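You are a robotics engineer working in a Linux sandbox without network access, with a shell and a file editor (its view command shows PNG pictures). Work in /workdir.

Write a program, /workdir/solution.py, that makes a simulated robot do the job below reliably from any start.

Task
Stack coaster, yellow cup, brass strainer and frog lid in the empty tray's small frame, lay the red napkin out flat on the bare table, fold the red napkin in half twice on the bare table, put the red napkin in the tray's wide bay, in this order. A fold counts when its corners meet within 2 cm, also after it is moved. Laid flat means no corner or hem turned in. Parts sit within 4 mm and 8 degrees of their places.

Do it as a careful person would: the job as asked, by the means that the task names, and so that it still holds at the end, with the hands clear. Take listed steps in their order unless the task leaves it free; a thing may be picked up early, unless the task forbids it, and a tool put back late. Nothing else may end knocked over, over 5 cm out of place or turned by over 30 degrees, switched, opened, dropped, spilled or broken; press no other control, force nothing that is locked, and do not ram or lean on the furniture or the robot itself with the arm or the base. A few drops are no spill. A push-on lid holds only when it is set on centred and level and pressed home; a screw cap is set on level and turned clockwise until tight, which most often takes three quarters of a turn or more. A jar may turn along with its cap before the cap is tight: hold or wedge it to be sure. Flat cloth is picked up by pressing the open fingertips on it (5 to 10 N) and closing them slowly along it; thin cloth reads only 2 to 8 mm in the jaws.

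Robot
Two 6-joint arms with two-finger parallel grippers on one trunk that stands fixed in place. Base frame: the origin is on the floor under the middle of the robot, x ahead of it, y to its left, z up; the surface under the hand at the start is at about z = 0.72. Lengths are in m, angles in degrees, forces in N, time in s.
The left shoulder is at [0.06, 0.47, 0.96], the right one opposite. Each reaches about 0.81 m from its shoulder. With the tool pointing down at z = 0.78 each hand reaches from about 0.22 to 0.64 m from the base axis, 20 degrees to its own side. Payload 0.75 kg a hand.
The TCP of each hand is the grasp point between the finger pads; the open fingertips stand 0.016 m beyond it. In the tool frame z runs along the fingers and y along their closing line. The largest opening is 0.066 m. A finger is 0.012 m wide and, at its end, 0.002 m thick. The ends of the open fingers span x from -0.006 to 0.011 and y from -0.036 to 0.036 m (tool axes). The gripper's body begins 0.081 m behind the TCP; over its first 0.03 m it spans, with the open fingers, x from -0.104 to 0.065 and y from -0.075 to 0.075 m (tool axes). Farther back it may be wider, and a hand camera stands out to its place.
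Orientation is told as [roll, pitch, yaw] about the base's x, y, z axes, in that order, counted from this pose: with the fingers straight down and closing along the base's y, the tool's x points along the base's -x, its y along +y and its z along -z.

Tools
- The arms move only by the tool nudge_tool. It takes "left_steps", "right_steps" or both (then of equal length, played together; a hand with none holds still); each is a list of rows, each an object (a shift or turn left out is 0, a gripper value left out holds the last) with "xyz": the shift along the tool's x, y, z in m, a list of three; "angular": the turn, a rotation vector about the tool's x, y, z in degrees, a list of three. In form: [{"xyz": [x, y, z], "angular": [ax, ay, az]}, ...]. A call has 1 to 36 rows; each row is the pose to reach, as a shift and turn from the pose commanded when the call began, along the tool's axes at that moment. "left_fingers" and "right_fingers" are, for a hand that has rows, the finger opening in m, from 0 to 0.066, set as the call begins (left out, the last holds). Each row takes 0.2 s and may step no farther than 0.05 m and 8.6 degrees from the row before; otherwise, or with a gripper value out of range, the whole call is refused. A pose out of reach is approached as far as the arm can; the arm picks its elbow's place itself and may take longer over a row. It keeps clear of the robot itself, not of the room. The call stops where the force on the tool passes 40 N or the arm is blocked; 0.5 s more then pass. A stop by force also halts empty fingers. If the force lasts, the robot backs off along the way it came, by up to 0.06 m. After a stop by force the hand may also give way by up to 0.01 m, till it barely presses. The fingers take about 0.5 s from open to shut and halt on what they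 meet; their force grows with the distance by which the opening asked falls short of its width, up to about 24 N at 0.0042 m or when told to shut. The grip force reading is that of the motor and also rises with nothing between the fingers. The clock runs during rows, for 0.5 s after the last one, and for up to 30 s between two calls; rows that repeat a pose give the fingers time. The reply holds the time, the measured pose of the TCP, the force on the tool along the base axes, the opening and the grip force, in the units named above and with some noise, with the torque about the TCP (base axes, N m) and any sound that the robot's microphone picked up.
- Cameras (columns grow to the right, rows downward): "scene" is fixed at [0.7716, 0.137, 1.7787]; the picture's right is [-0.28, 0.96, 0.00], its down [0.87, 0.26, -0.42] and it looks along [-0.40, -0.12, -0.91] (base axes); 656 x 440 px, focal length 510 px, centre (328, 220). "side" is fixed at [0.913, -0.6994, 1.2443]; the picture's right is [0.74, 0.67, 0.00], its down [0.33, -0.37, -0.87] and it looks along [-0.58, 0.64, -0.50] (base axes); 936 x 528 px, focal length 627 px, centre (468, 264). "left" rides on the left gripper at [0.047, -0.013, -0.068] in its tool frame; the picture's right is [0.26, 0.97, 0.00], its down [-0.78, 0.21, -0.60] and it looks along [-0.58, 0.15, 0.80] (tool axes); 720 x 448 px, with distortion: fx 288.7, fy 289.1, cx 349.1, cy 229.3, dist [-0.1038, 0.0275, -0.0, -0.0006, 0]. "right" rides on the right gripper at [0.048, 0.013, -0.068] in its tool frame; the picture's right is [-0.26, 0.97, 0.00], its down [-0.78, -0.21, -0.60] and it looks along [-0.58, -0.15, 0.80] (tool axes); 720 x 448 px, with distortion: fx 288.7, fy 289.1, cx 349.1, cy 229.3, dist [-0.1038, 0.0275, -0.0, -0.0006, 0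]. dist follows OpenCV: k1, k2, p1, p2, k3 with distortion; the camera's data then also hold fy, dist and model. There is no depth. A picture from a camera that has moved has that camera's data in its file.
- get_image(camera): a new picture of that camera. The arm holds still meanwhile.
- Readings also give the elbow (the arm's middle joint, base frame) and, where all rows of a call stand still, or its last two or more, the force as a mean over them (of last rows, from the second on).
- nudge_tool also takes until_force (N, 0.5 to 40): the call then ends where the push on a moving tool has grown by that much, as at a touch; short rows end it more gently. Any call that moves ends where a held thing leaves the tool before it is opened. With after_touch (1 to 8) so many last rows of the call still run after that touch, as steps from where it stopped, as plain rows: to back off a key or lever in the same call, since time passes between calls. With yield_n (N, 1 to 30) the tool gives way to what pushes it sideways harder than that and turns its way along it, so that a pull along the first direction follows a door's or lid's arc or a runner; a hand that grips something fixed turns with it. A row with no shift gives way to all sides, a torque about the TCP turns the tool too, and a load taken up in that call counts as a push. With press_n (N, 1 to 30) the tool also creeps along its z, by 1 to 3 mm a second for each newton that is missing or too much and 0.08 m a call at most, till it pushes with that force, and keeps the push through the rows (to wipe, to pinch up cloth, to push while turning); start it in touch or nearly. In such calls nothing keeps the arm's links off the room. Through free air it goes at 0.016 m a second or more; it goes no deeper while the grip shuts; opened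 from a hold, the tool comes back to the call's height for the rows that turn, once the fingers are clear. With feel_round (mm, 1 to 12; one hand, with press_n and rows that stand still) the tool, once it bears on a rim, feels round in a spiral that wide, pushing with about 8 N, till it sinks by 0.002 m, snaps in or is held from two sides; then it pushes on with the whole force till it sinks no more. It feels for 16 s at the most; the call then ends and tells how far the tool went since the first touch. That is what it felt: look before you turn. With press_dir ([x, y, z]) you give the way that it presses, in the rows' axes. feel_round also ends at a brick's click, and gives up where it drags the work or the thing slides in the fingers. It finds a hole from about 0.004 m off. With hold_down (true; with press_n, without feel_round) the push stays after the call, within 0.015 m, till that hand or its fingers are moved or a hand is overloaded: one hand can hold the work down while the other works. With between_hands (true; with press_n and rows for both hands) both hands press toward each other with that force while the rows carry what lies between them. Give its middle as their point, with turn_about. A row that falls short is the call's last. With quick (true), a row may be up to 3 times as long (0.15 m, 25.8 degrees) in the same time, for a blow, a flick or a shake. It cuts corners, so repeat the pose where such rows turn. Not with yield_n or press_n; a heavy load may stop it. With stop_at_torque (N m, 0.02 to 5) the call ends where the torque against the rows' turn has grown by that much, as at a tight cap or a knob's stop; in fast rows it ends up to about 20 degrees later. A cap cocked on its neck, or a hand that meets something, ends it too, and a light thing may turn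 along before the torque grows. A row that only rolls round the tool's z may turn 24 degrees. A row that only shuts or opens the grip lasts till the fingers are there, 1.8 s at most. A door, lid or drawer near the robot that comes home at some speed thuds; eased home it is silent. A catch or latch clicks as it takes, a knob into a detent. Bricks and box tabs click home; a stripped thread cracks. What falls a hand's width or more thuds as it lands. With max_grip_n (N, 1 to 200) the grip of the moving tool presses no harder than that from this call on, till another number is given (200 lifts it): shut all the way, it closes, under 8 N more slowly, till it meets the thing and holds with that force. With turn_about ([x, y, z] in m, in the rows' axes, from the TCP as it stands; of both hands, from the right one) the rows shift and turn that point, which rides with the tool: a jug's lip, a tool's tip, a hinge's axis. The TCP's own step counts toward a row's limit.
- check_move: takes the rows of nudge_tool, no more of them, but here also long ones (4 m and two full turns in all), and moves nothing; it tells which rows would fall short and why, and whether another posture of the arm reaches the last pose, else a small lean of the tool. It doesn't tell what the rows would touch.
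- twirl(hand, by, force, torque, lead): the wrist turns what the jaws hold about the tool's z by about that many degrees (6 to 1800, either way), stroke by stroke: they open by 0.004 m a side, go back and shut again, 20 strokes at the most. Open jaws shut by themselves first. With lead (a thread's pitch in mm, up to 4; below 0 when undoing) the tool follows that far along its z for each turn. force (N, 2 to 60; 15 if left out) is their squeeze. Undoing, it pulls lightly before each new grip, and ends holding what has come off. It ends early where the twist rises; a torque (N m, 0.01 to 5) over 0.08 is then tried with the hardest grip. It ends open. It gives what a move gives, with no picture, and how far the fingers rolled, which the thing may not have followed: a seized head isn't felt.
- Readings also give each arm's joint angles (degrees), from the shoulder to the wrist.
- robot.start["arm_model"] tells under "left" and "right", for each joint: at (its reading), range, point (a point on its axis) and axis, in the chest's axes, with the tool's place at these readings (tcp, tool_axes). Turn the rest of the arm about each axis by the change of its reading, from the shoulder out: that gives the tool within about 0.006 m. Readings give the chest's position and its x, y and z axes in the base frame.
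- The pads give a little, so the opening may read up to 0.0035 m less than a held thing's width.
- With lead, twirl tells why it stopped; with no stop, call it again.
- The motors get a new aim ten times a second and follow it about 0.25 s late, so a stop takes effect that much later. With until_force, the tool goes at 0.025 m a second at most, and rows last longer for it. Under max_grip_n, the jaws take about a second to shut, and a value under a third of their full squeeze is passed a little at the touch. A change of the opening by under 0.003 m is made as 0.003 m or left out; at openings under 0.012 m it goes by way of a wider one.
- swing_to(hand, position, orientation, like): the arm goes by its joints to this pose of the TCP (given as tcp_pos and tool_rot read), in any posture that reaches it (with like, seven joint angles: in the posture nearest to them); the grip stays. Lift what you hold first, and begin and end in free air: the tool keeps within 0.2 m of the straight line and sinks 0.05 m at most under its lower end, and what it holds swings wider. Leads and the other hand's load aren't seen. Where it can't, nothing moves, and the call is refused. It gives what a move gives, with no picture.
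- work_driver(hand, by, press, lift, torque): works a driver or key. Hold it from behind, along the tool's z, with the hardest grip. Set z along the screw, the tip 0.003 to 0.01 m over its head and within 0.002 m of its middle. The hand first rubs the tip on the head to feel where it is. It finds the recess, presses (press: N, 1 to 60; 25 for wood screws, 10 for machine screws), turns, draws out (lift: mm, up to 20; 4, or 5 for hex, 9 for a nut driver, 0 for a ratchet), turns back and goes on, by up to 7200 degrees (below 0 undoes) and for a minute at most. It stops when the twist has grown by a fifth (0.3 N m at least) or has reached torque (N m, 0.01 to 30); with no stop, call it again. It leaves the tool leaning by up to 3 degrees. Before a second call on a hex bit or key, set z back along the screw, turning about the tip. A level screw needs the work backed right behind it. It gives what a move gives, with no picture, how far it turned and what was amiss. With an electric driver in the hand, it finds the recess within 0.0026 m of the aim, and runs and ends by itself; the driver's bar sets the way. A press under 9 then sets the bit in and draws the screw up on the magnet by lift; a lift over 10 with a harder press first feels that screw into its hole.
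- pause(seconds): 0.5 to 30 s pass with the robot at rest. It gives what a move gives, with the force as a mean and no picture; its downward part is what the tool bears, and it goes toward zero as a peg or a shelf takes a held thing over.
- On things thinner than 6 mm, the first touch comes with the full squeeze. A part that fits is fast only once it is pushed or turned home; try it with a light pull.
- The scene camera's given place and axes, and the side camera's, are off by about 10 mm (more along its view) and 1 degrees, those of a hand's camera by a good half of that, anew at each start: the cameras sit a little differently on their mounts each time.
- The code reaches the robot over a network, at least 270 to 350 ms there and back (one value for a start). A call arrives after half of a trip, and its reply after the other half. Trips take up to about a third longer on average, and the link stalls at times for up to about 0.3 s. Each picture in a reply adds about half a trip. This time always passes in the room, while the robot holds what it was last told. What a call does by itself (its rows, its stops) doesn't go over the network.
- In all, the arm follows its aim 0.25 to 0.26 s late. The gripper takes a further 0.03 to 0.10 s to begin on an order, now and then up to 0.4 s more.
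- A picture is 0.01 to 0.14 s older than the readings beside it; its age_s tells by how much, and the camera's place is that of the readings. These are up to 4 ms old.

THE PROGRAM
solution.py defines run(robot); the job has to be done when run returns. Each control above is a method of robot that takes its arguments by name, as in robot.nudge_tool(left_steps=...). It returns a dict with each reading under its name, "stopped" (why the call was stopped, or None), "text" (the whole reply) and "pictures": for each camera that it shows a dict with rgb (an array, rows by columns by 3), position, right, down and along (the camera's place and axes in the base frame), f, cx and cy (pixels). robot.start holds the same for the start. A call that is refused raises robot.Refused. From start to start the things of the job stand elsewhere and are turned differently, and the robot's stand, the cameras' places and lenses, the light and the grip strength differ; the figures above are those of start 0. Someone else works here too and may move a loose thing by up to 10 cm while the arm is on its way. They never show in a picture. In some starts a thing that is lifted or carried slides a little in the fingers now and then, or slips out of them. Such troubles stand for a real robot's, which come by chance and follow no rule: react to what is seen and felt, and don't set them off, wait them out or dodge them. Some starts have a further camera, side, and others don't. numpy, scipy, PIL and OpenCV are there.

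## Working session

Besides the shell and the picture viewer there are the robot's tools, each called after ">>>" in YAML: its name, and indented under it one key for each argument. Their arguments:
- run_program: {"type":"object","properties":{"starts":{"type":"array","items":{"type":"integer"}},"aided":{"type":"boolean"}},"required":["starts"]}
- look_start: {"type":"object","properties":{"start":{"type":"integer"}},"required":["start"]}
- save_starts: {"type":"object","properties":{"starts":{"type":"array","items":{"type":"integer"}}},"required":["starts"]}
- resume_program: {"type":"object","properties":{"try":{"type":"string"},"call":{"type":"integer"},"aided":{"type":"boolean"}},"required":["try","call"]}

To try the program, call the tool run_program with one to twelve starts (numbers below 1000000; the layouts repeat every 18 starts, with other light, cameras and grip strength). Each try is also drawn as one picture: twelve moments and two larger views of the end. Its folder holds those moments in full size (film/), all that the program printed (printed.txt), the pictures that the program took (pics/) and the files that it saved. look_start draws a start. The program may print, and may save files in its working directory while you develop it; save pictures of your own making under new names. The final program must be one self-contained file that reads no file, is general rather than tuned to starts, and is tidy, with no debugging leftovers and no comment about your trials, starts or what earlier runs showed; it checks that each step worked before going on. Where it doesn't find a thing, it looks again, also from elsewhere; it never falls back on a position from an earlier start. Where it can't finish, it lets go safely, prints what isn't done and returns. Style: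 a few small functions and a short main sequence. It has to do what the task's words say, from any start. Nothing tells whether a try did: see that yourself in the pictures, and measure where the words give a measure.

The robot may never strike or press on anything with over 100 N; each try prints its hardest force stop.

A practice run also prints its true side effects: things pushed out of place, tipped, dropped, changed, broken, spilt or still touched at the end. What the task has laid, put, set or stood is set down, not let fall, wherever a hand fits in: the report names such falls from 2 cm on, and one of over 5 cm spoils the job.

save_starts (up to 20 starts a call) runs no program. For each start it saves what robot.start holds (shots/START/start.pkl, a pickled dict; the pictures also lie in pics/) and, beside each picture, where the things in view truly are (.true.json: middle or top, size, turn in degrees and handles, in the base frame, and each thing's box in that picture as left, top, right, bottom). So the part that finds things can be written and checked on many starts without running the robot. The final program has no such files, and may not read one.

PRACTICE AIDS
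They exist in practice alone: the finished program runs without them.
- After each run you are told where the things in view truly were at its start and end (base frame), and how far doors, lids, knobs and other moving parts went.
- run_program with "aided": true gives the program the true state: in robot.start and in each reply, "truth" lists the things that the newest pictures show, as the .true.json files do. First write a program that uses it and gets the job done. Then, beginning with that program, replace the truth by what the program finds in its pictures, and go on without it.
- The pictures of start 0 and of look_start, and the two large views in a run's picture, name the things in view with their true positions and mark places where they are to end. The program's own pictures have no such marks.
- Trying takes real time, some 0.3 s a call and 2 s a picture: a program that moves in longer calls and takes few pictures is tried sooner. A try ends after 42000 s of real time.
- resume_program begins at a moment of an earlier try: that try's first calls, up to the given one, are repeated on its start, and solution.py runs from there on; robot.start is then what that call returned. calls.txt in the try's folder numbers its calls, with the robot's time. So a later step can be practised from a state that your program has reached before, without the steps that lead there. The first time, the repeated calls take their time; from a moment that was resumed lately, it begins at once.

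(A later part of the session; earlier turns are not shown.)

```bash
cd /workdir && cat src/c_vision.py src/d_survey.py
```

```text
# ---------------------------------------------------------------- pictures

class Stand:
    """The scene camera's mount: its shift and turn from the given place."""

    SPREAD = np.array([.015] * 3 + [.025] * 3)
    side = "scene"

    def __init__(self):
        self.error, self.wood = np.zeros(6), None


class View:
    """One picture, and the way between its pixels and the base frame."""

    def __init__(self, picture, mount, others=()):
        self.rgb, self.mount = np.asarray(picture["rgb"]), mount
        axes = np.array([picture["right"], picture["down"], picture["along"]]).T
        self.given = frame(Rotation.from_matrix(axes).as_matrix(), picture["position"])
        self.lens = np.array([[picture["f"], 0, picture["cx"]],
                              [0, picture.get("fy", picture["f"]), picture["cy"]], [0, 0, 1.0]])
        self.warp = np.array(picture.get("dist", np.zeros(5)), float)
        self.clear = np.ones(self.rgb.shape[:2], np.float32)
        if isinstance(mount, Arm):
            self.joints, self.width = mount.joints, mount.width
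            self.given = np.linalg.inv(mount.read) @ self.given
        self.known = None
        self.mask_arms(others)
        soft = cv2.GaussianBlur(self.rgb.astype(np.float32), (0, 0), 0.7)
        logs = np.log(soft + 8)
        self.warmth = (soft[..., 0] - soft[..., 2]) / (soft.sum(2) + 10)
        self.tints = np.dstack([logs[..., 0] - logs[..., 1], logs[..., 1] - logs[..., 2], np.log(soft.mean(2) + 8)])
        if mount.wood is None:
            tints, seen = self.from_above(grid([.36, -.4], [.7, .3], .005), wood=0)
            bright = tints[seen][tints[seen][:, 2] > np.percentile(tints[seen][:, 2], 40)]
            mount.wood = np.median(bright, 0)

    def poses(self):
        """The poses of the hand, if any, and of the camera, with the mount's errors as now known."""
        error = self.mount.error
        if self.known is None or (self.known[0] != error).any():
            hand = self.mount.true_pose(self.joints, error) if isinstance(self.mount, Arm) else np.eye(4)
            self.known = error.copy(), hand, hand @ nudged(self.given, error[-6:])
        return self.known[1:]

    hand = property(lambda self: self.poses()[0])
    pose = property(lambda self: self.poses()[1])

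    def shows(self, point, within=9.0):
        """Whether a point falls on the picture; for a hand's camera, also whether it is this near."""
        near = norm(point - self.pose[:3, 3]) < within or isinstance(self.mount, Stand)
        return near and bool(np.all(np.abs(self.project(point) / self.clear.shape[::-1] - 0.5) < 0.55))

    def mask_arms(self, others):
        """Marks the pixels that the camera's own fingers or the other arms may cover."""
        eye = self.pose[:3, 3]
        if isinstance(self.mount, Arm):
            for side in (-1, 1):
                outline = [(x, side * (self.width / 2 + y), -back) for back, x0, x1, y1 in FINGER
                           for x in (x0, x1) for y in (-.002, y1)]
                pixels = self.project(apply(self.hand, outline)).astype(np.int32)
                cv2.fillConvexPoly(self.clear, cv2.convexHull(pixels), 0)
        for arm in others:
            for ball, radius in zip(*arm.outline()):
                if (ball - eye) @ self.pose[:3, 2] > 0.5 * norm(ball - eye):
                    size = self.lens[0, 0] * (radius + 0.003) / ((ball - eye) @ self.pose[:3, 2])
                    cv2.circle(self.clear, self.project(ball).astype(int).tolist(), int(size), 0, -1)

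    def project(self, points):
        """Pixels of points; those far outside the field of view stay far outside."""
        seen = (np.asarray(points) - self.pose[:3, 3]) @ self.pose[:3, :3]
        depth = np.maximum(seen[..., 2], 1e-3)
        x, y = seen[..., 0] / depth, seen[..., 1] / depth
        k1, k2, p1, p2, k3 = self.warp
        r = np.minimum(x * x + y * y, 4)
        gain = 1 + r * (k1 + r * (k2 + r * k3))
        u = x * gain + 2 * p1 * x * y + p2 * (r + 2 * x * x)
        v = y * gain + 2 * p2 * x * y + p1 * (r + 2 * y * y)
        return np.stack([u, v], -1) * self.lens[[0, 1], [0, 1]] + self.lens[:2, 2]

    def rays(self, pixels):
        pixels = np.asarray(pixels, float).reshape(-1, 1, 2)
        flat = cv2.undistortPointsIter(pixels, self.lens, self.warp, None, None, (3, 30, 1e-9))[:, 0]
        return unit(np.c_[flat, np.ones(len(flat))] @ self.pose[:3, :3].T)

    def ground(self, pixels, height=0.0):
        """Where the pixels' rays meet a level plane this high over the table."""
        rays, eye = self.rays(pixels), self.pose[:3, 3]
        return eye + rays * ((TABLE + height - eye[2]) / np.minimum(rays[:, 2], -1e-3))[:, None]

    def from_above(self, points, wood=None):
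        """The tints at a grid of points, less those of the table's wood, and which points are in sight.

        Tints are the logs of red over green, of green over blue and of the brightness.
        """
        pixels = self.project(points)
        return sample(self.tints, pixels) - (self.mount.wood if wood is None else wood), sample(self.clear, pixels) > .99


# A finger's outline: distance from its tip, extent along the tool's x, thickness.
FINGER = ((-.002, -.008, .008, .004), (.02, -.011, .013, .014), (.045, -.018, .018, .03), (.07, -.024, .021, .035))


def sample(image, pixels):
    pixels = np.clip(pixels, -9, 9999).astype(np.float32)
    return cv2.remap(image, pixels[..., 0], pixels[..., 1], cv2.INTER_LINEAR)


def grid(low, high, cell, height=0.0):
    x, y = np.meshgrid(np.arange(low[0], high[0], cell), np.arange(low[1], high[1], cell), indexing="ij")
    return np.dstack([x, y, np.full(x.shape, TABLE + height)])


def adjust(terms, unknowns, scale, rounds=3):
    """Robust least squares on the errors of the unknowns. A term is a function and what it depends on."""
    slots = [(holder, k) for holder in unknowns for k in np.flatnonzero(holder.SPREAD)]
    spread = np.array([holder.SPREAD[k] for holder, k in slots])
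    for _ in range(rounds):
        normal, slope = np.eye(len(slots)), np.array([holder.error[k] for holder, k in slots]) / spread
        for misses, *holders in terms:
            base, columns = misses(), []
            used = [i for i, (holder, _) in enumerate(slots) if holder in holders]
            for i in used:
                holder, k = slots[i]
                holder.error[k] += 1e-3 * spread[i]
                columns.append((misses() - base) / 1e-3)
                holder.error[k] -= 1e-3 * spread[i]
            weighted = np.reshape(columns, (len(used), len(base))) / (scale ** 2 + base ** 2) / 4
            normal[np.ix_(used, used)] += weighted @ np.reshape(columns, weighted.shape).T
            slope[used] += weighted @ base
        for (holder, k), step in zip(slots, np.linalg.solve(normal, slope) * spread):
            holder.error[k] -= step


# ---------------------------------------------------------------- things of known shape

class Thing:
    """A thing of the job: its outline, its colour and where it is thought to be."""

    # How freely a fit may shift and turn it.
    LYING = np.array([.03, .03, 0, 0, 0, .2])
    LOOSE = np.array([.004, .004, .004, .06, .06, .03])

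    def __init__(self, name, rings, colour, height, contrast=lambda warmth, light: warmth):
        """rings: half length, half width, corner radius and height of its sections, in mm.

        colour tells how like it the tints are at that height; contrast falls across its outline.
        """
        self.name, self.colour, self.height, self.contrast = name, colour, height, contrast
        self.half = np.max(rings, 0)[:2] / 1000
        self.corner = max(ring[2] for ring in rings) / 1000
        self.round = self.corner >= self.half.max()
        angles = np.radians(np.concatenate([np.linspace(0, 90, 9) + 90 * k for k in range(4)]))
        signs = np.repeat([[1, 1], [-1, 1], [-1, -1], [1, -1]], 9, 0)
        self.hull = np.vstack([np.c_[signs * [a - r, b - r] + r * np.c_[np.cos(angles), np.sin(angles)], [z] * 36]
                               for a, b, r, z in rings]) / 1000
        self.put(np.eye(4))

    def put(self, pose, spread=LYING):
        self.seat, self.error = pose, np.zeros(6)
        self.SPREAD = spread * [1, 1, 1, 1, 1, not self.round]

    @property
    def pose(self):
        return nudged(self.seat, self.error)

    @property
    def place(self):
        return self.pose[:3, 3]

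    @property
    def yaw(self):
        return heading(self.pose[:3, 0])

    def spot(self, view, low, high, cell=0.003, yaw=None):
        """The best match of its colour and outline in an area: the pose and a score up to 1."""
        rim = self.half.max() * 1.5
        points = grid(np.array(low[:2]) - rim, np.array(high[:2]) + rim, cell, self.height)
        tints, seen = view.from_above(points)
        likeness = np.clip(self.colour(*np.moveaxis(tints, -1, 0)), 0, 1).astype(np.float32) * seen
        reach = np.arange(-int(rim / cell), int(rim / cell) + 1) * cell
        offsets, edge = np.dstack(np.meshgrid(reach, reach, indexing="ij")), len(reach) // 2
        best = (None, -1)
        turns = np.arange(-45, 45 if self.half[0] == self.half[1] else 135, 6) if yaw is None else [yaw - 5, yaw, yaw + 5]
        for yaw in [0] if self.round else turns:
            beyond = np.abs(offsets @ level([0, 0, 0], yaw)[:2, :2]) - self.half + self.corner
            out = norm(np.maximum(beyond, 0)) - self.corner
            inner, outer = (out <= 0).astype(np.float32), ((out > .004) & (out < .013)).astype(np.float32)
            inside, around, shown = (cv2.filter2D(image, -1, part / part.sum())[edge:-edge, edge:-edge] for image, part
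                                     in ((likeness, inner), (likeness, outer), (seen.astype(np.float32), outer)))
            score = inside - around - (1 - shown) / 2
            at = np.unravel_index(score.argmax(), score.shape)
            if score[at] > best[1]:
                best = level(at_height(points[edge:, edge:][at], 0), yaw), score[at]
        return best

    def edges(self, view, reach):
        """A term that tells how far its outline lies from the edges seen within reach pixels, and their share."""
        away = apply(self.pose, self.hull) - view.pose[:3, 3]
        corners = self.hull[cv2.convexHull((away[:, :2] / -away[:, 2:] * 1000).astype(np.float32), returnPoints=False)[:, 0]]
        sides = np.roll(corners, -1, 0) - corners
        run = np.r_[0, np.cumsum(norm(sides))]
        marks = np.linspace(0, run[-1], 48 if self.half.max() < .05 else 120, endpoint=False)
        index = np.searchsorted(run, marks, "right") - 1
        points = corners[index] + unit(sides[index]) * (marks - run[index])[:, None]
        pixels = view.project(apply(self.pose, points))
        outward = unit(view.project(apply(self.pose, points + unit(sides[index]) * 1e-4)) - pixels) @ [[0, 1], [-1, 0]]
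        steps = np.arange(-reach, reach + 0.1, 0.5)
        lines = pixels[:, None] + outward[:, None] * steps[:, None]
        image = self.contrast(sample(view.warmth, lines), sample(view.tints, lines)[..., 2] - view.mount.wood[2])
        fall = -ndimage.gaussian_filter1d(image, 2, order=1) * (sample(view.clear, lines) > .99)
        peak = np.argmax(fall * np.exp(-0.5 * (steps / reach) ** 2), 1).clip(1, len(steps) - 2)
        before, top, after = (fall[np.arange(len(peak)), peak + k] for k in (-1, 0, 1))
        offset = steps[peak] + 0.25 * np.clip((before - after) / np.minimum(before - 2 * top + after, -1e-9), -1, 1)
        shown = sample(view.clear, lines[:, ::max(1, len(steps) // 2)]).min(1) > .99
        good = shown & (top > 0.004)
        points, outward, found = points[good], outward[good], (pixels + outward * offset[:, None])[good]
        share = np.sum(good & (np.abs(offset) < 1.5)) / len(good)
        return (lambda: dot(view.project(apply(self.pose, points)) - found, outward), view.mount, self), share

    def fit(self, views, reaches=(16, 10, 6, 4, 3)):
        """Moves it onto its edges in the pictures. Tells the largest share of its outline that matches."""
        for reach in reaches:
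            adjust([self.edges(view, reach)[0] for view in views], [self], max(reach / 5, 0.6), rounds=2)
        return max(self.edges(view, 4)[1] for view in views)


def band(value, low, high, soft):
    return np.minimum(value - low, high - value) / soft + 0.5


def near_frog(red, yellow):
    return ndimage.maximum_filter(ndimage.uniform_filter(1.0 * ((red < -.17) & (yellow > .3)), 3), 13)


TRAY = Thing("tray", [(95, 140, 8.5, 5), (95, 140, 8.5, 14), (92.6, 137.6, 8.5, 0)],
             lambda red, yellow, light: np.minimum(band(red, .09, .45, .08), band(yellow, .08, .6, .08)), .012)
DISH = Thing("dish", [(86, 86, 21, 19), (75, 75, 21, 0)],
             lambda red, yellow, light: np.maximum(red / .5, band(yellow, .12, .6, .1)), .02)
COASTER = Thing("coaster", [(39.5, 26.6, 1, 0), (39.5, 26.6, 1, 13)],
                lambda red, yellow, light: np.minimum(-light / .5, band(red - yellow, .06, .35, .08)), .01,
                lambda warmth, light: -light / 5)
CUP = Thing("cup", [(26, 26, 26, 49), (27.4, 27.4, 27.4, 46), (26.1, 26.1, 26.1, 18), (20, 20, 20, 9)],
            lambda red, yellow, light: np.minimum((yellow - .4) / .3, 1 - near_frog(red, yellow)), .035)
STRAINER = Thing("strainer", [(26.2, 26.2, 26.2, 31), (26.2, 26.2, 26.2, 24), (19, 19, 19, 0)],
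                 lambda red, yellow, light: np.min([(yellow + light.clip(0)) / .25, (.75 - yellow) / .15,
                                                    1 - near_frog(red, yellow)], 0), .025,
                 lambda warmth, light: warmth + .3 * light.clip(0))
LID = Thing("lid", [(26.4, 26.4, 26.4, 9.6), (26.4, 26.4, 26.4, 6)],
            lambda red, yellow, light: np.minimum(yellow / .4, near_frog(red, yellow)), .01)
PARTS = (COASTER, CUP, STRAINER, LID)
THINGS = (TRAY, DISH, *PARTS)


# ---------------------------------------------------------------- the survey

def park(rig, arms=None):
    """Takes the hands up and out of the scene camera's way."""
    goals = {arm: hand_pose([.16, .22 * side, .97], -70 * side) for arm, side in zip(rig.arms, (1, -1))
             if arm in (arms or rig.arms) and norm(arm.tip - [.16, .22 * side, .97]) > 0.03}
    if goals:
        rig.travel(goals, grip=OPEN)


def find_crate(view):
    """The corner of the tall yellow crate that is nearest to the work, or None."""
    red, yellow, light = np.moveaxis(view.tints - view.mount.wood, -1, 0)
    labels, _ = ndimage.label(ndimage.binary_opening((yellow - 1.5 * red + light.clip(0) / 2 > .4) & (view.clear > 0)))
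    sizes = np.bincount(labels[labels > 0], minlength=1)
    if sizes.max() < 1200:
        return None
    pixels = np.argwhere(labels == sizes.argmax())[:, ::-1]
    rim, foot = (np.percentile(view.ground(pixels, height), 0.2, axis=0) for height in (0.31, 0))
    return np.maximum(rim, foot - 0.012)


def furnish(room, view, margin):
    """Tells the room where the tray, the dish and the crate are."""
    room.put("tray", TRAY.place + UP * .008, [*TRAY.half, .008], TRAY.yaw)
    room.put("dish", DISH.place + UP * .011, [*DISH.half, .011], DISH.yaw)
    corner = find_crate(view)
    if corner is not None:
        room.put("crate", at_height(corner + 0.2, 0.155), np.array([.2, .2, .155]) + margin)


def find_parts(view, parts, low, high):
    """Puts each part where it matches best and no other has been found. Returns those found."""
    view, found = copy.copy(view), []
    view.clear = view.clear.copy()
    for part in parts:
        pose, score = part.spot(view, low, high)
        if score > 0.55:
            part.put(pose)
            found.append(part)
            cv2.fillConvexPoly(view.clear, cv2.convexHull(view.project(apply(pose, part.hull)).astype(np.int32)), 0)
    return found


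def first_look(rig):
    """Finds all things roughly in the scene picture."""
    for attempt in range(3):
        view = rig.look()
        missing = []
        for thing, low, high in ((TRAY, [.2, 0], [.65, .6]), (DISH, [.2, -.6], [.75, 0])):
            pose, score = thing.spot(view, low, high, cell=0.004)
            thing.put(pose)
            missing += [thing] * bool(score < 0.45)
        found = find_parts(view, PARTS, [TRAY.place[0] - .14, DISH.place[1] + .13], TRAY.place + [.35, .02, 0])
        missing += [part for part in PARTS if part not in found]
        if not missing:
            return view
    raise Trouble("cannot find the " + ", ".join(thing.name for thing in missing))


def tour(rig):
    """Pictures of the things from both hands, in many postures."""
    near = sorted((part.place for part in PARTS), key=lambda place: norm(place - rig.right.shoulder))
    tray, dish, middle = TRAY.place, DISH.place, (near[0] + near[1]) / 2
    stops = [((tray, 0, 0, .24), (near[0], 30, 35, .2)),
             ((tray, 35, 0, .15), (middle, 70, 40, .14)),
             ((tray - [0, .06, 0], -20, 15, .1), (near[0], 120, 20, .12)),
             ((tray, -70, -10, .17), (dish, 90, 15, .15)),
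             ((near[2], -30, 35, .16), (dish, 0, 0, .2)),
             ((middle, -100, 30, .13), (dish, -45, 15, .11)),
             ((near[0], -30, 15, .11), (dish, 20, -20, .13))]
    views = []
    for stop in stops:
        rig.travel({arm: aimed(*aim) for arm, aim in zip(rig.arms, stop)}, over=0.09)
        views += [rig.look(arm) for arm in rig.arms]
    return views


def fingertips(arm, views):
    """A term that ties a hand's camera to its open fingertips, which are dark in all its pictures."""
    view = views[0]
    light = np.sort([view.rgb.max(2) for view in views], 0)[-2]
    dark = np.argwhere(ndimage.binary_opening(light < 0.6 * np.exp(arm.wood[2]), np.ones((2, 2))))[:, ::-1]
    tips = np.array([[.006, side * (view.width / 2 + .0005), 0] for side in (-1, 1)])

    def pixels(points):
        return view.project(apply(view.hand, points))

    near = [dark[norm(dark - pixel) < 60] for pixel in pixels(tips)]
    if not all(map(len, near)):
        raise Trouble(f"cannot see the {arm.side} fingertips")
    found = [part[np.argmax(part @ way)] for part, way in zip(near, pixels(tips * [1, .97, 1] + UP * .002) - pixels(tips))]
    return lambda: np.repeat(pixels(tips) - found, 25), arm


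def sighting(thing, view):
    """A term that ties a thing to where its colour shows in a picture, or None."""
    if not view.shows(thing.place, 0.55):
        return None
    pose, score = thing.spot(view, thing.place - .06, thing.place + .06, cell=0.004, yaw=thing.yaw)
    pixel = view.project(pose[:3, 3] + UP * thing.height)
    return (lambda: view.project(thing.place + UP * thing.height) - pixel, view.mount, thing) if score > 0.6 else None


def calibrate(rig, views):
    """Finds the errors of the arms and the cameras, together with the places of the things."""
    unknowns = [*rig.arms, rig.stand, *THINGS]
    tips = [fingertips(arm, [view for view in views if view.mount is arm]) for arm in rig.arms]
    adjust(tips, unknowns, 5)
    sightings = [term for view in views for thing in THINGS if (term := sighting(thing, view))]
    for scale in (12, 5, 2, 2):
        adjust(tips + sightings, unknowns, scale)
    for reach in (16, 16, 12, 12, 10, 8, 8, 6, 6, 5, 4, 4, 3, 3):
        edges = [thing.edges(view, reach) for view in views for thing in THINGS if view.shows(thing.place, 0.55)]
        adjust(tips + [term for term, _ in edges], unknowns, max(reach / 4, 0.6), rounds=2)
    return np.mean([share for _, share in edges])


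def survey(rig):
    """Finds all things and calibrates the arms and the cameras on them."""
    for attempt in range(2):
        park(rig)
        scene = first_look(rig)
        furnish(rig.room, scene, 0.035)
        if calibrate(rig, [scene, *tour(rig)]) > 0.45:
            return furnish(rig.room, scene, 0.003)
    raise Trouble("the cameras do not agree on where the things are")
```

```bash
cd /workdir && cat src/e_stack.py dev/x8.py dev/hooks.py
```

```text
# ---------------------------------------------------------------- the stack

# Height of the fingertips over a part's foot when it is held, and of its foot over the table in the stack.
GRIP = {COASTER: .0055, CUP: .031, STRAINER: .0235, LID: .003}
SEAT = {COASTER: .006, CUP: .020, STRAINER: .048, LID: .0735}


def seat(part):
    """The part's pose in the stack."""
    return TRAY.pose @ frame(position=[0, -.0935, SEAT[part]])


def grip_pose(part, place, yaw, lean):
    sine = np.sin(np.radians(lean))
    return hand_pose(place + UP * (GRIP[part] + .007 * abs(sine)) + toward(yaw) * .006 * sine, yaw, lean)


def easiest(rig, arm, part, pose, lean, slack):
    """The heading at which the arm grips a part in this pose most easily, and what that costs."""
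    outward = heading(pose[:3, 3] - arm.shoulder)
    turns = np.arange(-90, 91, 10) if part.round else np.add.outer([0, 180], [-slack, 0, slack]).ravel()
    yaws = outward + wrap(turns + (0 if part.round else heading(pose[:3, 0]) - outward))
    poses = [shifted(grip_pose(part, pose[:3, 3], yaw, lean), UP * rise) for yaw in yaws for rise in (0, .05)]
    over = rig.room.arm_strain(arm, np.array(poses), OPEN)[1].reshape(len(yaws), -1).max(1)
    costs = 3000 * np.maximum(over + .012, 0) + np.abs(yaws - outward) / 10 + 1e4 * (over > .003)
    costs += 0 if part.round else 2 * np.abs(wrap(turns, 180))
    return costs.min(), yaws[costs.argmin()]


def plan_grip(rig, part, start, goal, dearest=1e4):
    """The arm, the lean and the headings that take a part up and set it down at the goal, or None."""
    plans = []
    for arm in rig.arms:
        for lean in range(-40, 56 if part is CUP else 46, 5):
            (cost, take), (more, put) = easiest(rig, arm, part, start, lean, 9), easiest(rig, arm, part, goal, lean, 0)
            plans.append((cost + more + abs(lean - 5) + 20 * (arm is rig.right), arm, lean, take, put))
    best = min(plans, key=lambda plan: plan[0])
    return best[1:] if best[0] < dearest else None


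def mark(rig, part):
    """Tells the room where a part stands."""
    top = part.hull[:, 2].max() + 0.025 * (part is LID)
    rig.room.put(part.name, part.place + UP * top / 2, [*part.half, top / 2], part.yaw)


def find_again(rig, part):
    """Looks for a part that is not where it was, first with the scene camera, then with the hands'."""
    park(rig)
    for arm in (None, *rig.arms):
        if arm:
            rig.travel({arm: aimed(at_height(TRAY.place + [.12, -.2, 0], 0), heading(TRAY.place - arm.shoulder), 20, .25)})
        view = rig.look(arm)
        if find_parts(view, [part], DISH.place - [.25, .1, 0], TRAY.place + [.38, .2, 0]) and part.fit([view]) > 0.3:
            return
        park(rig)
    raise Trouble(f"cannot find the {part.name}")


def still_there(part, view):
    """Refines a part's place in a picture. False if it is not to be seen near where it was."""
    before = part.pose
    part.put(before, part.LYING / 6)
    return part.fit([view]) > 0.4 and norm(part.place - before[:3, 3]) < 0.012


def holds(arm):
    return 0.046 < arm.width < 0.059


def take(rig, arm, part, yaw, lean):
    """Looks at a part on the way down to it, grips and lifts it. False if it had moved or is not held."""
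    for rise in (.1, .02 + part.height):
        pose = shifted(grip_pose(part, part.place, yaw, lean), UP * rise)
        rig.travel({arm: pose if rise < .1 else aimed(pose[:3, 3] - UP * rise, yaw, lean, rise)},
                   over=.13 * (rise == .1), grip=OPEN)
        if not still_there(part, rig.look(arm)):
            return False
    goal = {arm: grip_pose(part, part.place, yaw, lean)}
    if rig.move(lifted(goal, part.height), lifted(goal, .003), speed=0.07):
        rig.settle(goal)
        rig.stay([arm], grip=0, max_grip_n=15)
    if not holds(arm):
        rig.stay([arm], grip=OPEN)
        return False
    part.in_hand = np.linalg.inv(arm.pose) @ part.pose
    rig.move(lifted(now([arm]), .02), speed=0.08)
    return holds(arm)


def in_hand(rig, arm, part):
    """Measures how the part sits in the fingers."""
    part.put(arm.pose @ part.in_hand, part.LOOSE)
    if part.fit([rig.look(arm)], (24, 16, 10, 6, 4, 3)) > 0.25:
        part.in_hand = np.linalg.inv(arm.pose) @ part.pose


def carry(rig, arm, part, end):
    """Takes the held part low over whatever is in its way, to just above the hand's end pose."""
    way = [now([arm]), *fill([now([arm]), {arm: arm.halfway(arm.pose, end)}, {arm: end}], 0.02, 12)]
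    feet = [(station[arm] @ part.in_hand)[:3, 3] for station in way]
    tops = [min(rig.room.top_near(foot, part.half.max() + .035), TABLE + .085) for foot in feet]
    rig.steer(*[lifted(station, top + .018 - foot[2]) for station, foot, top in zip(way, feet, tops)],
              give=(0.003, 4, 4, 15), speed=0.12)


def set_down(rig, arm, part, goal, yaw):
    """Carries the held part to its goal and sets it down there. False if it is lost on the way."""
    def hand(rise):
        spin = yaw + 90 - heading((goal @ np.linalg.inv(part.in_hand))[:3, 1])
        spin = spin if part.round else 180 * round(spin / 180)
        return {arm: shifted(goal @ level([0, 0, 0], spin) @ np.linalg.inv(part.in_hand), UP * rise)}

    carry(rig, arm, part, hand(0)[arm])
    clear = rig.room.top_near(goal[:3, 3], 0) - goal[2, 3]
    for rise in (.015, .005):
        if not holds(arm):
            return False
        rig.move(hand(clear + rise), speed=0.06)
        in_hand(rig, arm, part)
    rig.settle(hand(clear + .003), within=0.0007)
    rig.move(hand(0), speed=0.03, free=False)
    rig.press(arm, 3, 3, **({"feel_round": 4} if part is COASTER else {}))
    held = holds(arm)
    part.put(arm.pose @ part.in_hand)
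    rig.stay([arm], grip=OPEN)
    rig.move(lifted(now([arm]), .05), speed=0.08)
    return held


def drag(rig, part, goal):
    """Draws a flat part over the table with shut fingertips. False if it had moved."""
    arm, top = rig.left, UP * part.hull[:, 2].max()
    way, strain = rig.ease([{arm: hand_pose(place + top, heading(place - arm.shoulder), 25)}
                            for place in np.linspace(part.place, goal[:3, 3], 5)], HELD, 0)
    if strain > 0.003:
        raise Trouble(f"cannot reach the {part.name}")
    rig.travel(lifted(way[0], .05), grip=OPEN)
    if not still_there(part, rig.look(arm)):
        return False
    rig.move(lifted(way[0], .04), lifted(way[0], .02), lifted(way[0], .003), grip=0, speed=0.04)
    rig.press(arm, 4, 4)
    rig.move(*[lifted(station, arm.tip[2] - way[0][arm][2, 3]) for station in way[1:]], speed=0.04, **arm.pressing(4))
    rig.steer(lifted(now([arm]), .04), speed=0.08)
    return True


def bring_nearer(rig, part):
    """Moves a part that no hand can take to the stack to a free spot from which one can."""
    for distance in (.04, .07, .1, .13, .17, .22):
        for way in (180, -150, 150, -120, 120, -90, 90):
            goal = shifted(part.pose, toward(way) * distance)
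            path = np.linspace(goal[:3, 3], (goal if part.round else part.pose)[:3, 3], 8, endpoint=False)[:6]
            if (max(rig.room.top_near(point, norm(part.half) + .006) for point in path) > TABLE
                    or plan_grip(rig, part, goal, seat(part), 60) is None):
                continue
            if not part.round:
                return drag(rig, part, goal)
            if plan := plan_grip(rig, part, part.pose, goal):
                return shift(rig, part, goal, *plan)
    raise Trouble(f"cannot reach the {part.name}")


def shift(rig, part, goal, arm, lean, taken, put):
    park(rig, [other for other in rig.arms if other is not arm])
    return take(rig, arm, part, taken, lean) and set_down(rig, arm, part, goal, put)


def seated(rig, arm, part):
    """Measures a part on the stack from two sides, and tells whether it sits in its place."""
    goal, views = seat(part), []
    outward = heading(goal[:3, 3] - arm.shoulder)
    for side in (-45, 35):
        rig.travel({arm: aimed(goal[:3, 3] + UP * part.height, outward + side, 0, .085)}, over=0)
        views.append(rig.look(arm))
    part.put(goal, part.LOOSE)
    share = part.fit(views)
    miss, spin = gap(goal, part.pose)
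    return share > 0.3 and norm(miss) < 0.0035 and np.degrees(norm(spin)) < 6


def stack(rig, part):
    """Puts one part on the stack."""
    for other in PARTS:
        mark(rig, other)
    del rig.room.boxes[part.name]
    for attempt in range(6):
        plan = plan_grip(rig, part, part.pose, seat(part))
        if plan is None:
            bring_nearer(rig, part)
        if plan is None or not shift(rig, part, seat(part), *plan):
            find_again(rig, part)
        elif seated(rig, plan[0], part):
            return mark(rig, part)
    raise Trouble(f"the {part.name} does not sit in its place")
def m1(v): return (np.asarray(v)*1000).round(1).tolist()
wrapfn('calibrate',lambda r,rig,v:log('RES cal',round(r,2),[mm(th.place-tfoot(th))[:2] for th in THINGS]))
wrapfn('take',lambda r,rig,arm,p,yaw,lean:log('RES take',p.name,r,arm.side[0],round(yaw),lean,arm.width,SPY[0].n))
wrapfn('still_there',lambda r,p,v:log('RES   there',r,round(p.edges(v,4)[1],2),m1(p.place-tfoot(p)-TRAY.place+tfoot(TRAY))))
wrapfn('in_hand',lambda r,rig,arm,p:log('RES   inhand',m1(p.error[:3]),np.degrees(p.error[3:]).round(1),'vs true',m1(p.place-tfoot(p)-TRAY.place+tfoot(TRAY))))
wrapfn('set_down',lambda r,rig,arm,p,g,yaw:log('RES set',r,round(yaw),m1(p.place-g[:3,3])))
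wrapfn('seated',lambda r,rig,arm,p:log('RES seated',r,m1(p.error[:3]),np.degrees(p.error[3:]).round(1),'TRUE',*trel(p)))
wrapfn('drag',lambda r,rig,p,g:log('RES drag',r,m1(g[:3,3]-p.place)))
wrapfn('find_again',lambda r,rig,p:log('RES again',m1(p.place-tfoot(p)-TRAY.place+tfoot(TRAY))))
def run(robot):
    R=Spy(robot); SPY.append(R); rig=Rig(R)
    try:
        survey(rig)
        for p in PARTS: stack(rig,p)
        park(rig); rig.look(); log('RES final',[trel(p)[:2] for p in PARTS])
        for arm,s in zip(rig.arms,(1,-1)):
            zs=[]
            for x,y,yaw,lean in ((-.04,-.27,-45*s,10),(.14,-.3,-20*s,25),(.0,-.4,45*s,10)):
                g={arm:hand_pose(at_height(TRAY.place+[x,y,0],.004),yaw,lean)}; g,st=rig.ease([g],LEVEL,.04); g=g[0]
                if st>.003: continue
                rig.travel(lifted(g,.02),grip=.04); rig.move(g,speed=.04,free=False); rig.press(arm,3,4); P=arm.pose
                zs.append(round(1000*(apply(P,[[a,b,0] for a in(-.006,.006) for b in(-.02,.02)])[:,2].min()-TABLE),1)); rig.move(lifted(g,.03))
            log('RES floor',arm.side,zs); park(rig)
    except Trouble as e: log('RES Trouble',e)
    dump(R)
# ---- dev hooks
import re, pickle, os, time, builtins, traceback
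np.set_printoptions(precision=4,suppress=True,linewidth=200)
T0=time.time(); LOGF=open('dev.txt','w')
def log(*a):
    print(*a,file=LOGF); LOGF.flush()
class Spy:
    def __init__(s,robot):
        s.r=robot; s.start=robot.start; s.Refused=robot.Refused; s.n=0; s.T={}; s.last=robot.start; s.see(robot.start); s.pics=[]
    def see(s,r):
        for t in r.get('truth',[]) or []: s.T[t['name']]=t
    def nudge_tool(s,**k):
        s.n+=1; r=s.r.nudge_tool(**k); s.see(r); s.last=r
        hs=[h for h in ('left','right') if h+'_steps' in k]
        log(f"#{s.n} t={r['t']} rt={time.time()-T0:.0f}",len(k[hs[0]+'_steps']),{a:b for a,b in k.items() if 'steps' not in a},*[f"{h[0]}:{r[h+'_tcp_pos']}{r[h+'_tool_rot']} F{r[h+'_force']} w{r[h+'_grip_width']}" for h in hs],r['stopped'] or '',[l for l in r['text'].split('\n') if not re.match(r't:|(left|right)_(tcp_pos|tool_rot|force|torque|grip_width|grip_force|joint angles|elbow):|chest |stops so|\w+ joints allow',l)] or '')
        return r
    def get_image(s,**k):
        s.n+=1; r=s.r.get_image(**k); s.see(r); log(f'#{s.n} pic',k)
        s.pics.append((s.n,k['camera'],{a:b for a,b in s.last.items() if a not in('pictures','arm_model')},{a:b for a,b in r['pictures'][k['camera']].items() if a!='rgb'},r.get('truth')))
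        return r
    def __getattr__(s,a):
        def f(**k):
            s.n+=1; r=getattr(s.r,a)(**k); log(f'#{s.n}',a,r['text'][:300] if a=='check_move' else ''); return r
        return f
def load_cal(rig,run):
    for arm in rig.arms:
        p=pickle.load(open(f'/workdir/{run}/p2_{arm.side}.pkl','rb'))[0]
        arm.error=np.r_[p[:6],p[18:21],p[6:12]]
        arm.error[4]+=p[16]*0.0
def nap(R,*cams):
    for c in cams or ['scene']: R.get_image(camera=c)
    t=R.T['red napkin']; log('NAP',t['own_corners'],t['lies_open'],t['top_z']); return np.array(t['own_corners'])
JL=[]
_move=Rig.move
def _spy_move(self,*st,**k):
    pre={a:(a.joints.copy(),a.play.copy()) for a in st[0]}; ok=_move(self,*st,**k)
    for a,g in st[-1].items():
        log('   miss',a.side[0],((a.tip-g[:3,3])*1000).round(1))
        JL.append((a.side,pre[a],a.sent.copy(),a.play.copy(),a.joints.copy(),k,ok))
    pickle.dump(JL,open('joints.pkl','wb')); return ok
Rig.move=_spy_move
def devrig(robot,run='runs/003_start0',start=0):
    R=Spy(robot)
    if 'arm_model' not in R.start:
        log('no arm model'); R.start=dict(R.start); R.start['arm_model']=pickle.load(open(f'/workdir/shots/{start}/start.pkl','rb'))['arm_model']
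    rig=Rig(R)
    if run: load_cal(rig,run)
    import glob,json
    T={t['name']:t for f in glob.glob(f'/workdir/shots/{start}/pics/*.true.json') for t in json.load(open(f))['things']}
    t=np.array(T['guest tray']['centre']); d=T['bamboo dish']; room=rig.room
    room.put('tray',t,[.095,.14,.008]); room.put('stack',[t[0],t[1]-.0915,.775],[.026,.026,.055])
    room.put('dish',d['centre'],[.086,.086,.011],d['yaw']); room.put('crate',[t[0]+.115+.2,t[1]+.04+.2,.875],[.2,.2,.155])
    return R,rig
def diag(c,i):
    d=unit(unit((c[i-1]-c[i])*[1,1,0])+unit((c[(i+1)%4]-c[i])*[1,1,0])); return d
def sides(c): return (norm((c-np.roll(c,-1,0))[:,:2])*1000).round(), (norm((c-np.roll(c,2,0))[:2,:2])*1000).round()
def hview(R,arm): return View(R.get_image(camera=arm.side)['pictures'][arm.side],arm)
def redpts(v,h=.002):
    t=v.tints-v.mount.wood; m=((t[...,0]-t[...,1]>.3)&(v.rgb[...,0]>50)&(t[...,1]<.05)).astype(np.uint8); m=cv2.morphologyEx(m,cv2.MORPH_OPEN,np.ones((3,3)))
    cs=cv2.findContours(m,cv2.RETR_EXTERNAL,cv2.CHAIN_APPROX_NONE)[0]
    return v.ground(max(cs,key=cv2.contourArea)[:,0],h)
def popq():
    L=open('/workdir/dev/q.txt').read().strip().split('\n'); open('/workdir/dev/q.txt','w').write('\n'.join(L[1:])+'\n'); log('RES Q',L[0]); return eval(L[0])
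EDGE=.011; FLOOR={'left':.0005,'right':.005}
def cpose(p,yaw,lean):
    g=hand_pose(np.zeros(3),yaw,lean); return shifted(g,np.array(p)-apply(g,[EDGE,0,0]))
def spose(a,corner,yaw,lean,bite,z=0):
    for le in np.arange(lean,61,2.):
        inn=min(.017,.003/np.tan(np.radians(max(le,1))))
        g=cpose(at_height(np.array([corner[0],corner[1],0])+toward(yaw)*(bite-inn),FLOOR[a.side]+z),yaw,le)
        if norm(apply(g,[0,0,-.216])-a.shoulder)<.572: return g
    log('RES FAR',a.side,corner,yaw,z); return g
def up(G,z): return {a:shifted(g,UP*z) for a,g in G.items()}
def dsweep(R,rig,G,w=.05,press=6,pic=False,**k):
    rig.move(up(G,.06),up(G,.02),grip=w); rig.move(up(G,-.001),speed=.05,free=False)
    for a,g in G.items():
        d0=(a.tip-g[:3,3])*1000
        rig.press(a,press,3); d1=(a.tip-g[:3,3])*1000
        if pic: R.get_image(camera=a.side)
        rig.press(a,press,2,0)
        log('RES sweep',a.side,d0.round(),d1.round(),((a.tip-g[:3,3])*1000).round(),'w',a.width)
        if pic: R.get_image(camera=a.side)
    return all(a.width>.0006 for a in G)
def pair(rig,mid,psi,half,z,lean,bite=.023,spread=45):
    """poses that put the held corners at mid +- half across heading psi"""
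    mid=np.array([mid[0],mid[1],0]); le=lean if np.ndim(lean) else (lean,lean)
    return {a:spose(a,mid+s*half*toward(psi+90),psi-s*spread,l,bite,z) for a,s,l in zip(rig.arms,(1,-1),le)}
def seecorner(R,a,guess,yaw,h=.004,r=.05):
    P=redpts(hview(R,a),h); P=P[norm((P-guess)[:,:2])<r]; p=P[np.argmin(P@toward(yaw))]; log('RES see',a.side,((p-guess)*1000).round()[:2]); return p
def scenepts(R):
    return redpts(View(R.get_image(camera='scene')['pictures']['scene'],Stand()))
def span(rig): return norm(rig.left.tip-rig.right.tip)
def rpose(a,p,yaw,lean):
    """nearest pose in reach"""
    best=None
    for dy in (0,10,-10,20,-20,30,-30,40,-40):
        for le in np.arange(lean,50,3.):
            g=hand_pose(p,yaw+dy,le)
            if norm(apply(g,[0,0,-.216])-a.shoulder)<.57:
                cost=abs(dy)+1.2*(le-lean)
                if best is None or cost<best[0]: best=(cost,g)
                break
    if best is None: log('RES FAR',a.side,p); return g
    return best[1]
def tips(rig,mid,psi,half,z,lean,spread=45):
    return {a:rpose(a,at_height(np.array([*mid[:2],0])+s*half*toward(psi+90),z+FLOOR[a.side]),psi-s*spread,lean) for a,s in zip(rig.arms,(1,-1))}
def spread4(c): return (max(norm(a-b) for a in c for b in c)*1000).round(), ((c-c.mean(0))*1000).round().tolist()
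def tilted(tip,yaw,to,tilt):
    """heading yaw, fingers tilted toward heading `to`"""
    return frame(turn(-toward(to+90)*np.radians(tilt))@hand_pose(tip,yaw)[:3,:3],tip)
def mm(v): return (np.asarray(v)*1000).round().astype(int).tolist()
def loc(v,psi): return mm(np.asarray(v)@level([0,0,0],psi)[:3,:3])
def show(P):
    z=P[:3,2]; return f"hd{heading(P[:3,1])-90:.0f} t{np.degrees(np.arccos(min(1,-z[2]))):.0f}>{heading(z):.0f}"
_ease=Rig.ease
def _spy_ease(self,st,*a,**k):
    e,w=_ease(self,st,*a,**k); log('RES STRAIN' if w>.003 else '   ease',round(w*1000,1),[show(p) for p in e[-1].values()]); return e,w
Rig.ease=_spy_ease
def rolled(a,low,h,tilt,w,cam=1):
    """lower fingertip at low, pointing toward heading h"""
    v=toward(h)*np.cos(np.radians(tilt))+UP*np.sin(np.radians(tilt))
    return tilted(np.array(low)+v*(w/2+.002),h+90*cam,h,tilt)
NAMES={'guest tray':TRAY,'bamboo dish':DISH,'wooden coaster':COASTER,'yellow guest cup':CUP,'brass strainer':STRAINER,'frog lid':LID}

TN={v:k for k,v in NAMES.items()}; SPY=[]
def tfoot(th):
    t=SPY[0].T.get(TN[th]); return np.array([*t['centre'][:2],t['foot_top_z'][0]]) if t else np.full(3,np.nan)
def trel(th):
    """true foot relative to the true seat"""
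    t=SPY[0].T.get(TN[th]); return mm(tfoot(th)-tfoot(TRAY)-[0,-.0935,SEAT[th]]),t.get('tilt'),round(wrap(t['yaw']+90,180),1) if th is COASTER else ''
def wrapfn(name,after):
    f=globals()[name]
    def g(*a,**k):
        try: r=f(*a,**k)
        except Trouble as e: log('RES',name,'Trouble',e); raise
        try: after(r,*a,**k)
        except Exception: log('RES hookerr',traceback.format_exc()[-300:])
        return r
    globals()[name]=g
def dump(R): pickle.dump(({k:v for k,v in R.start.items() if k!='pictures'},R.pics),open('log.pkl','wb'))
```

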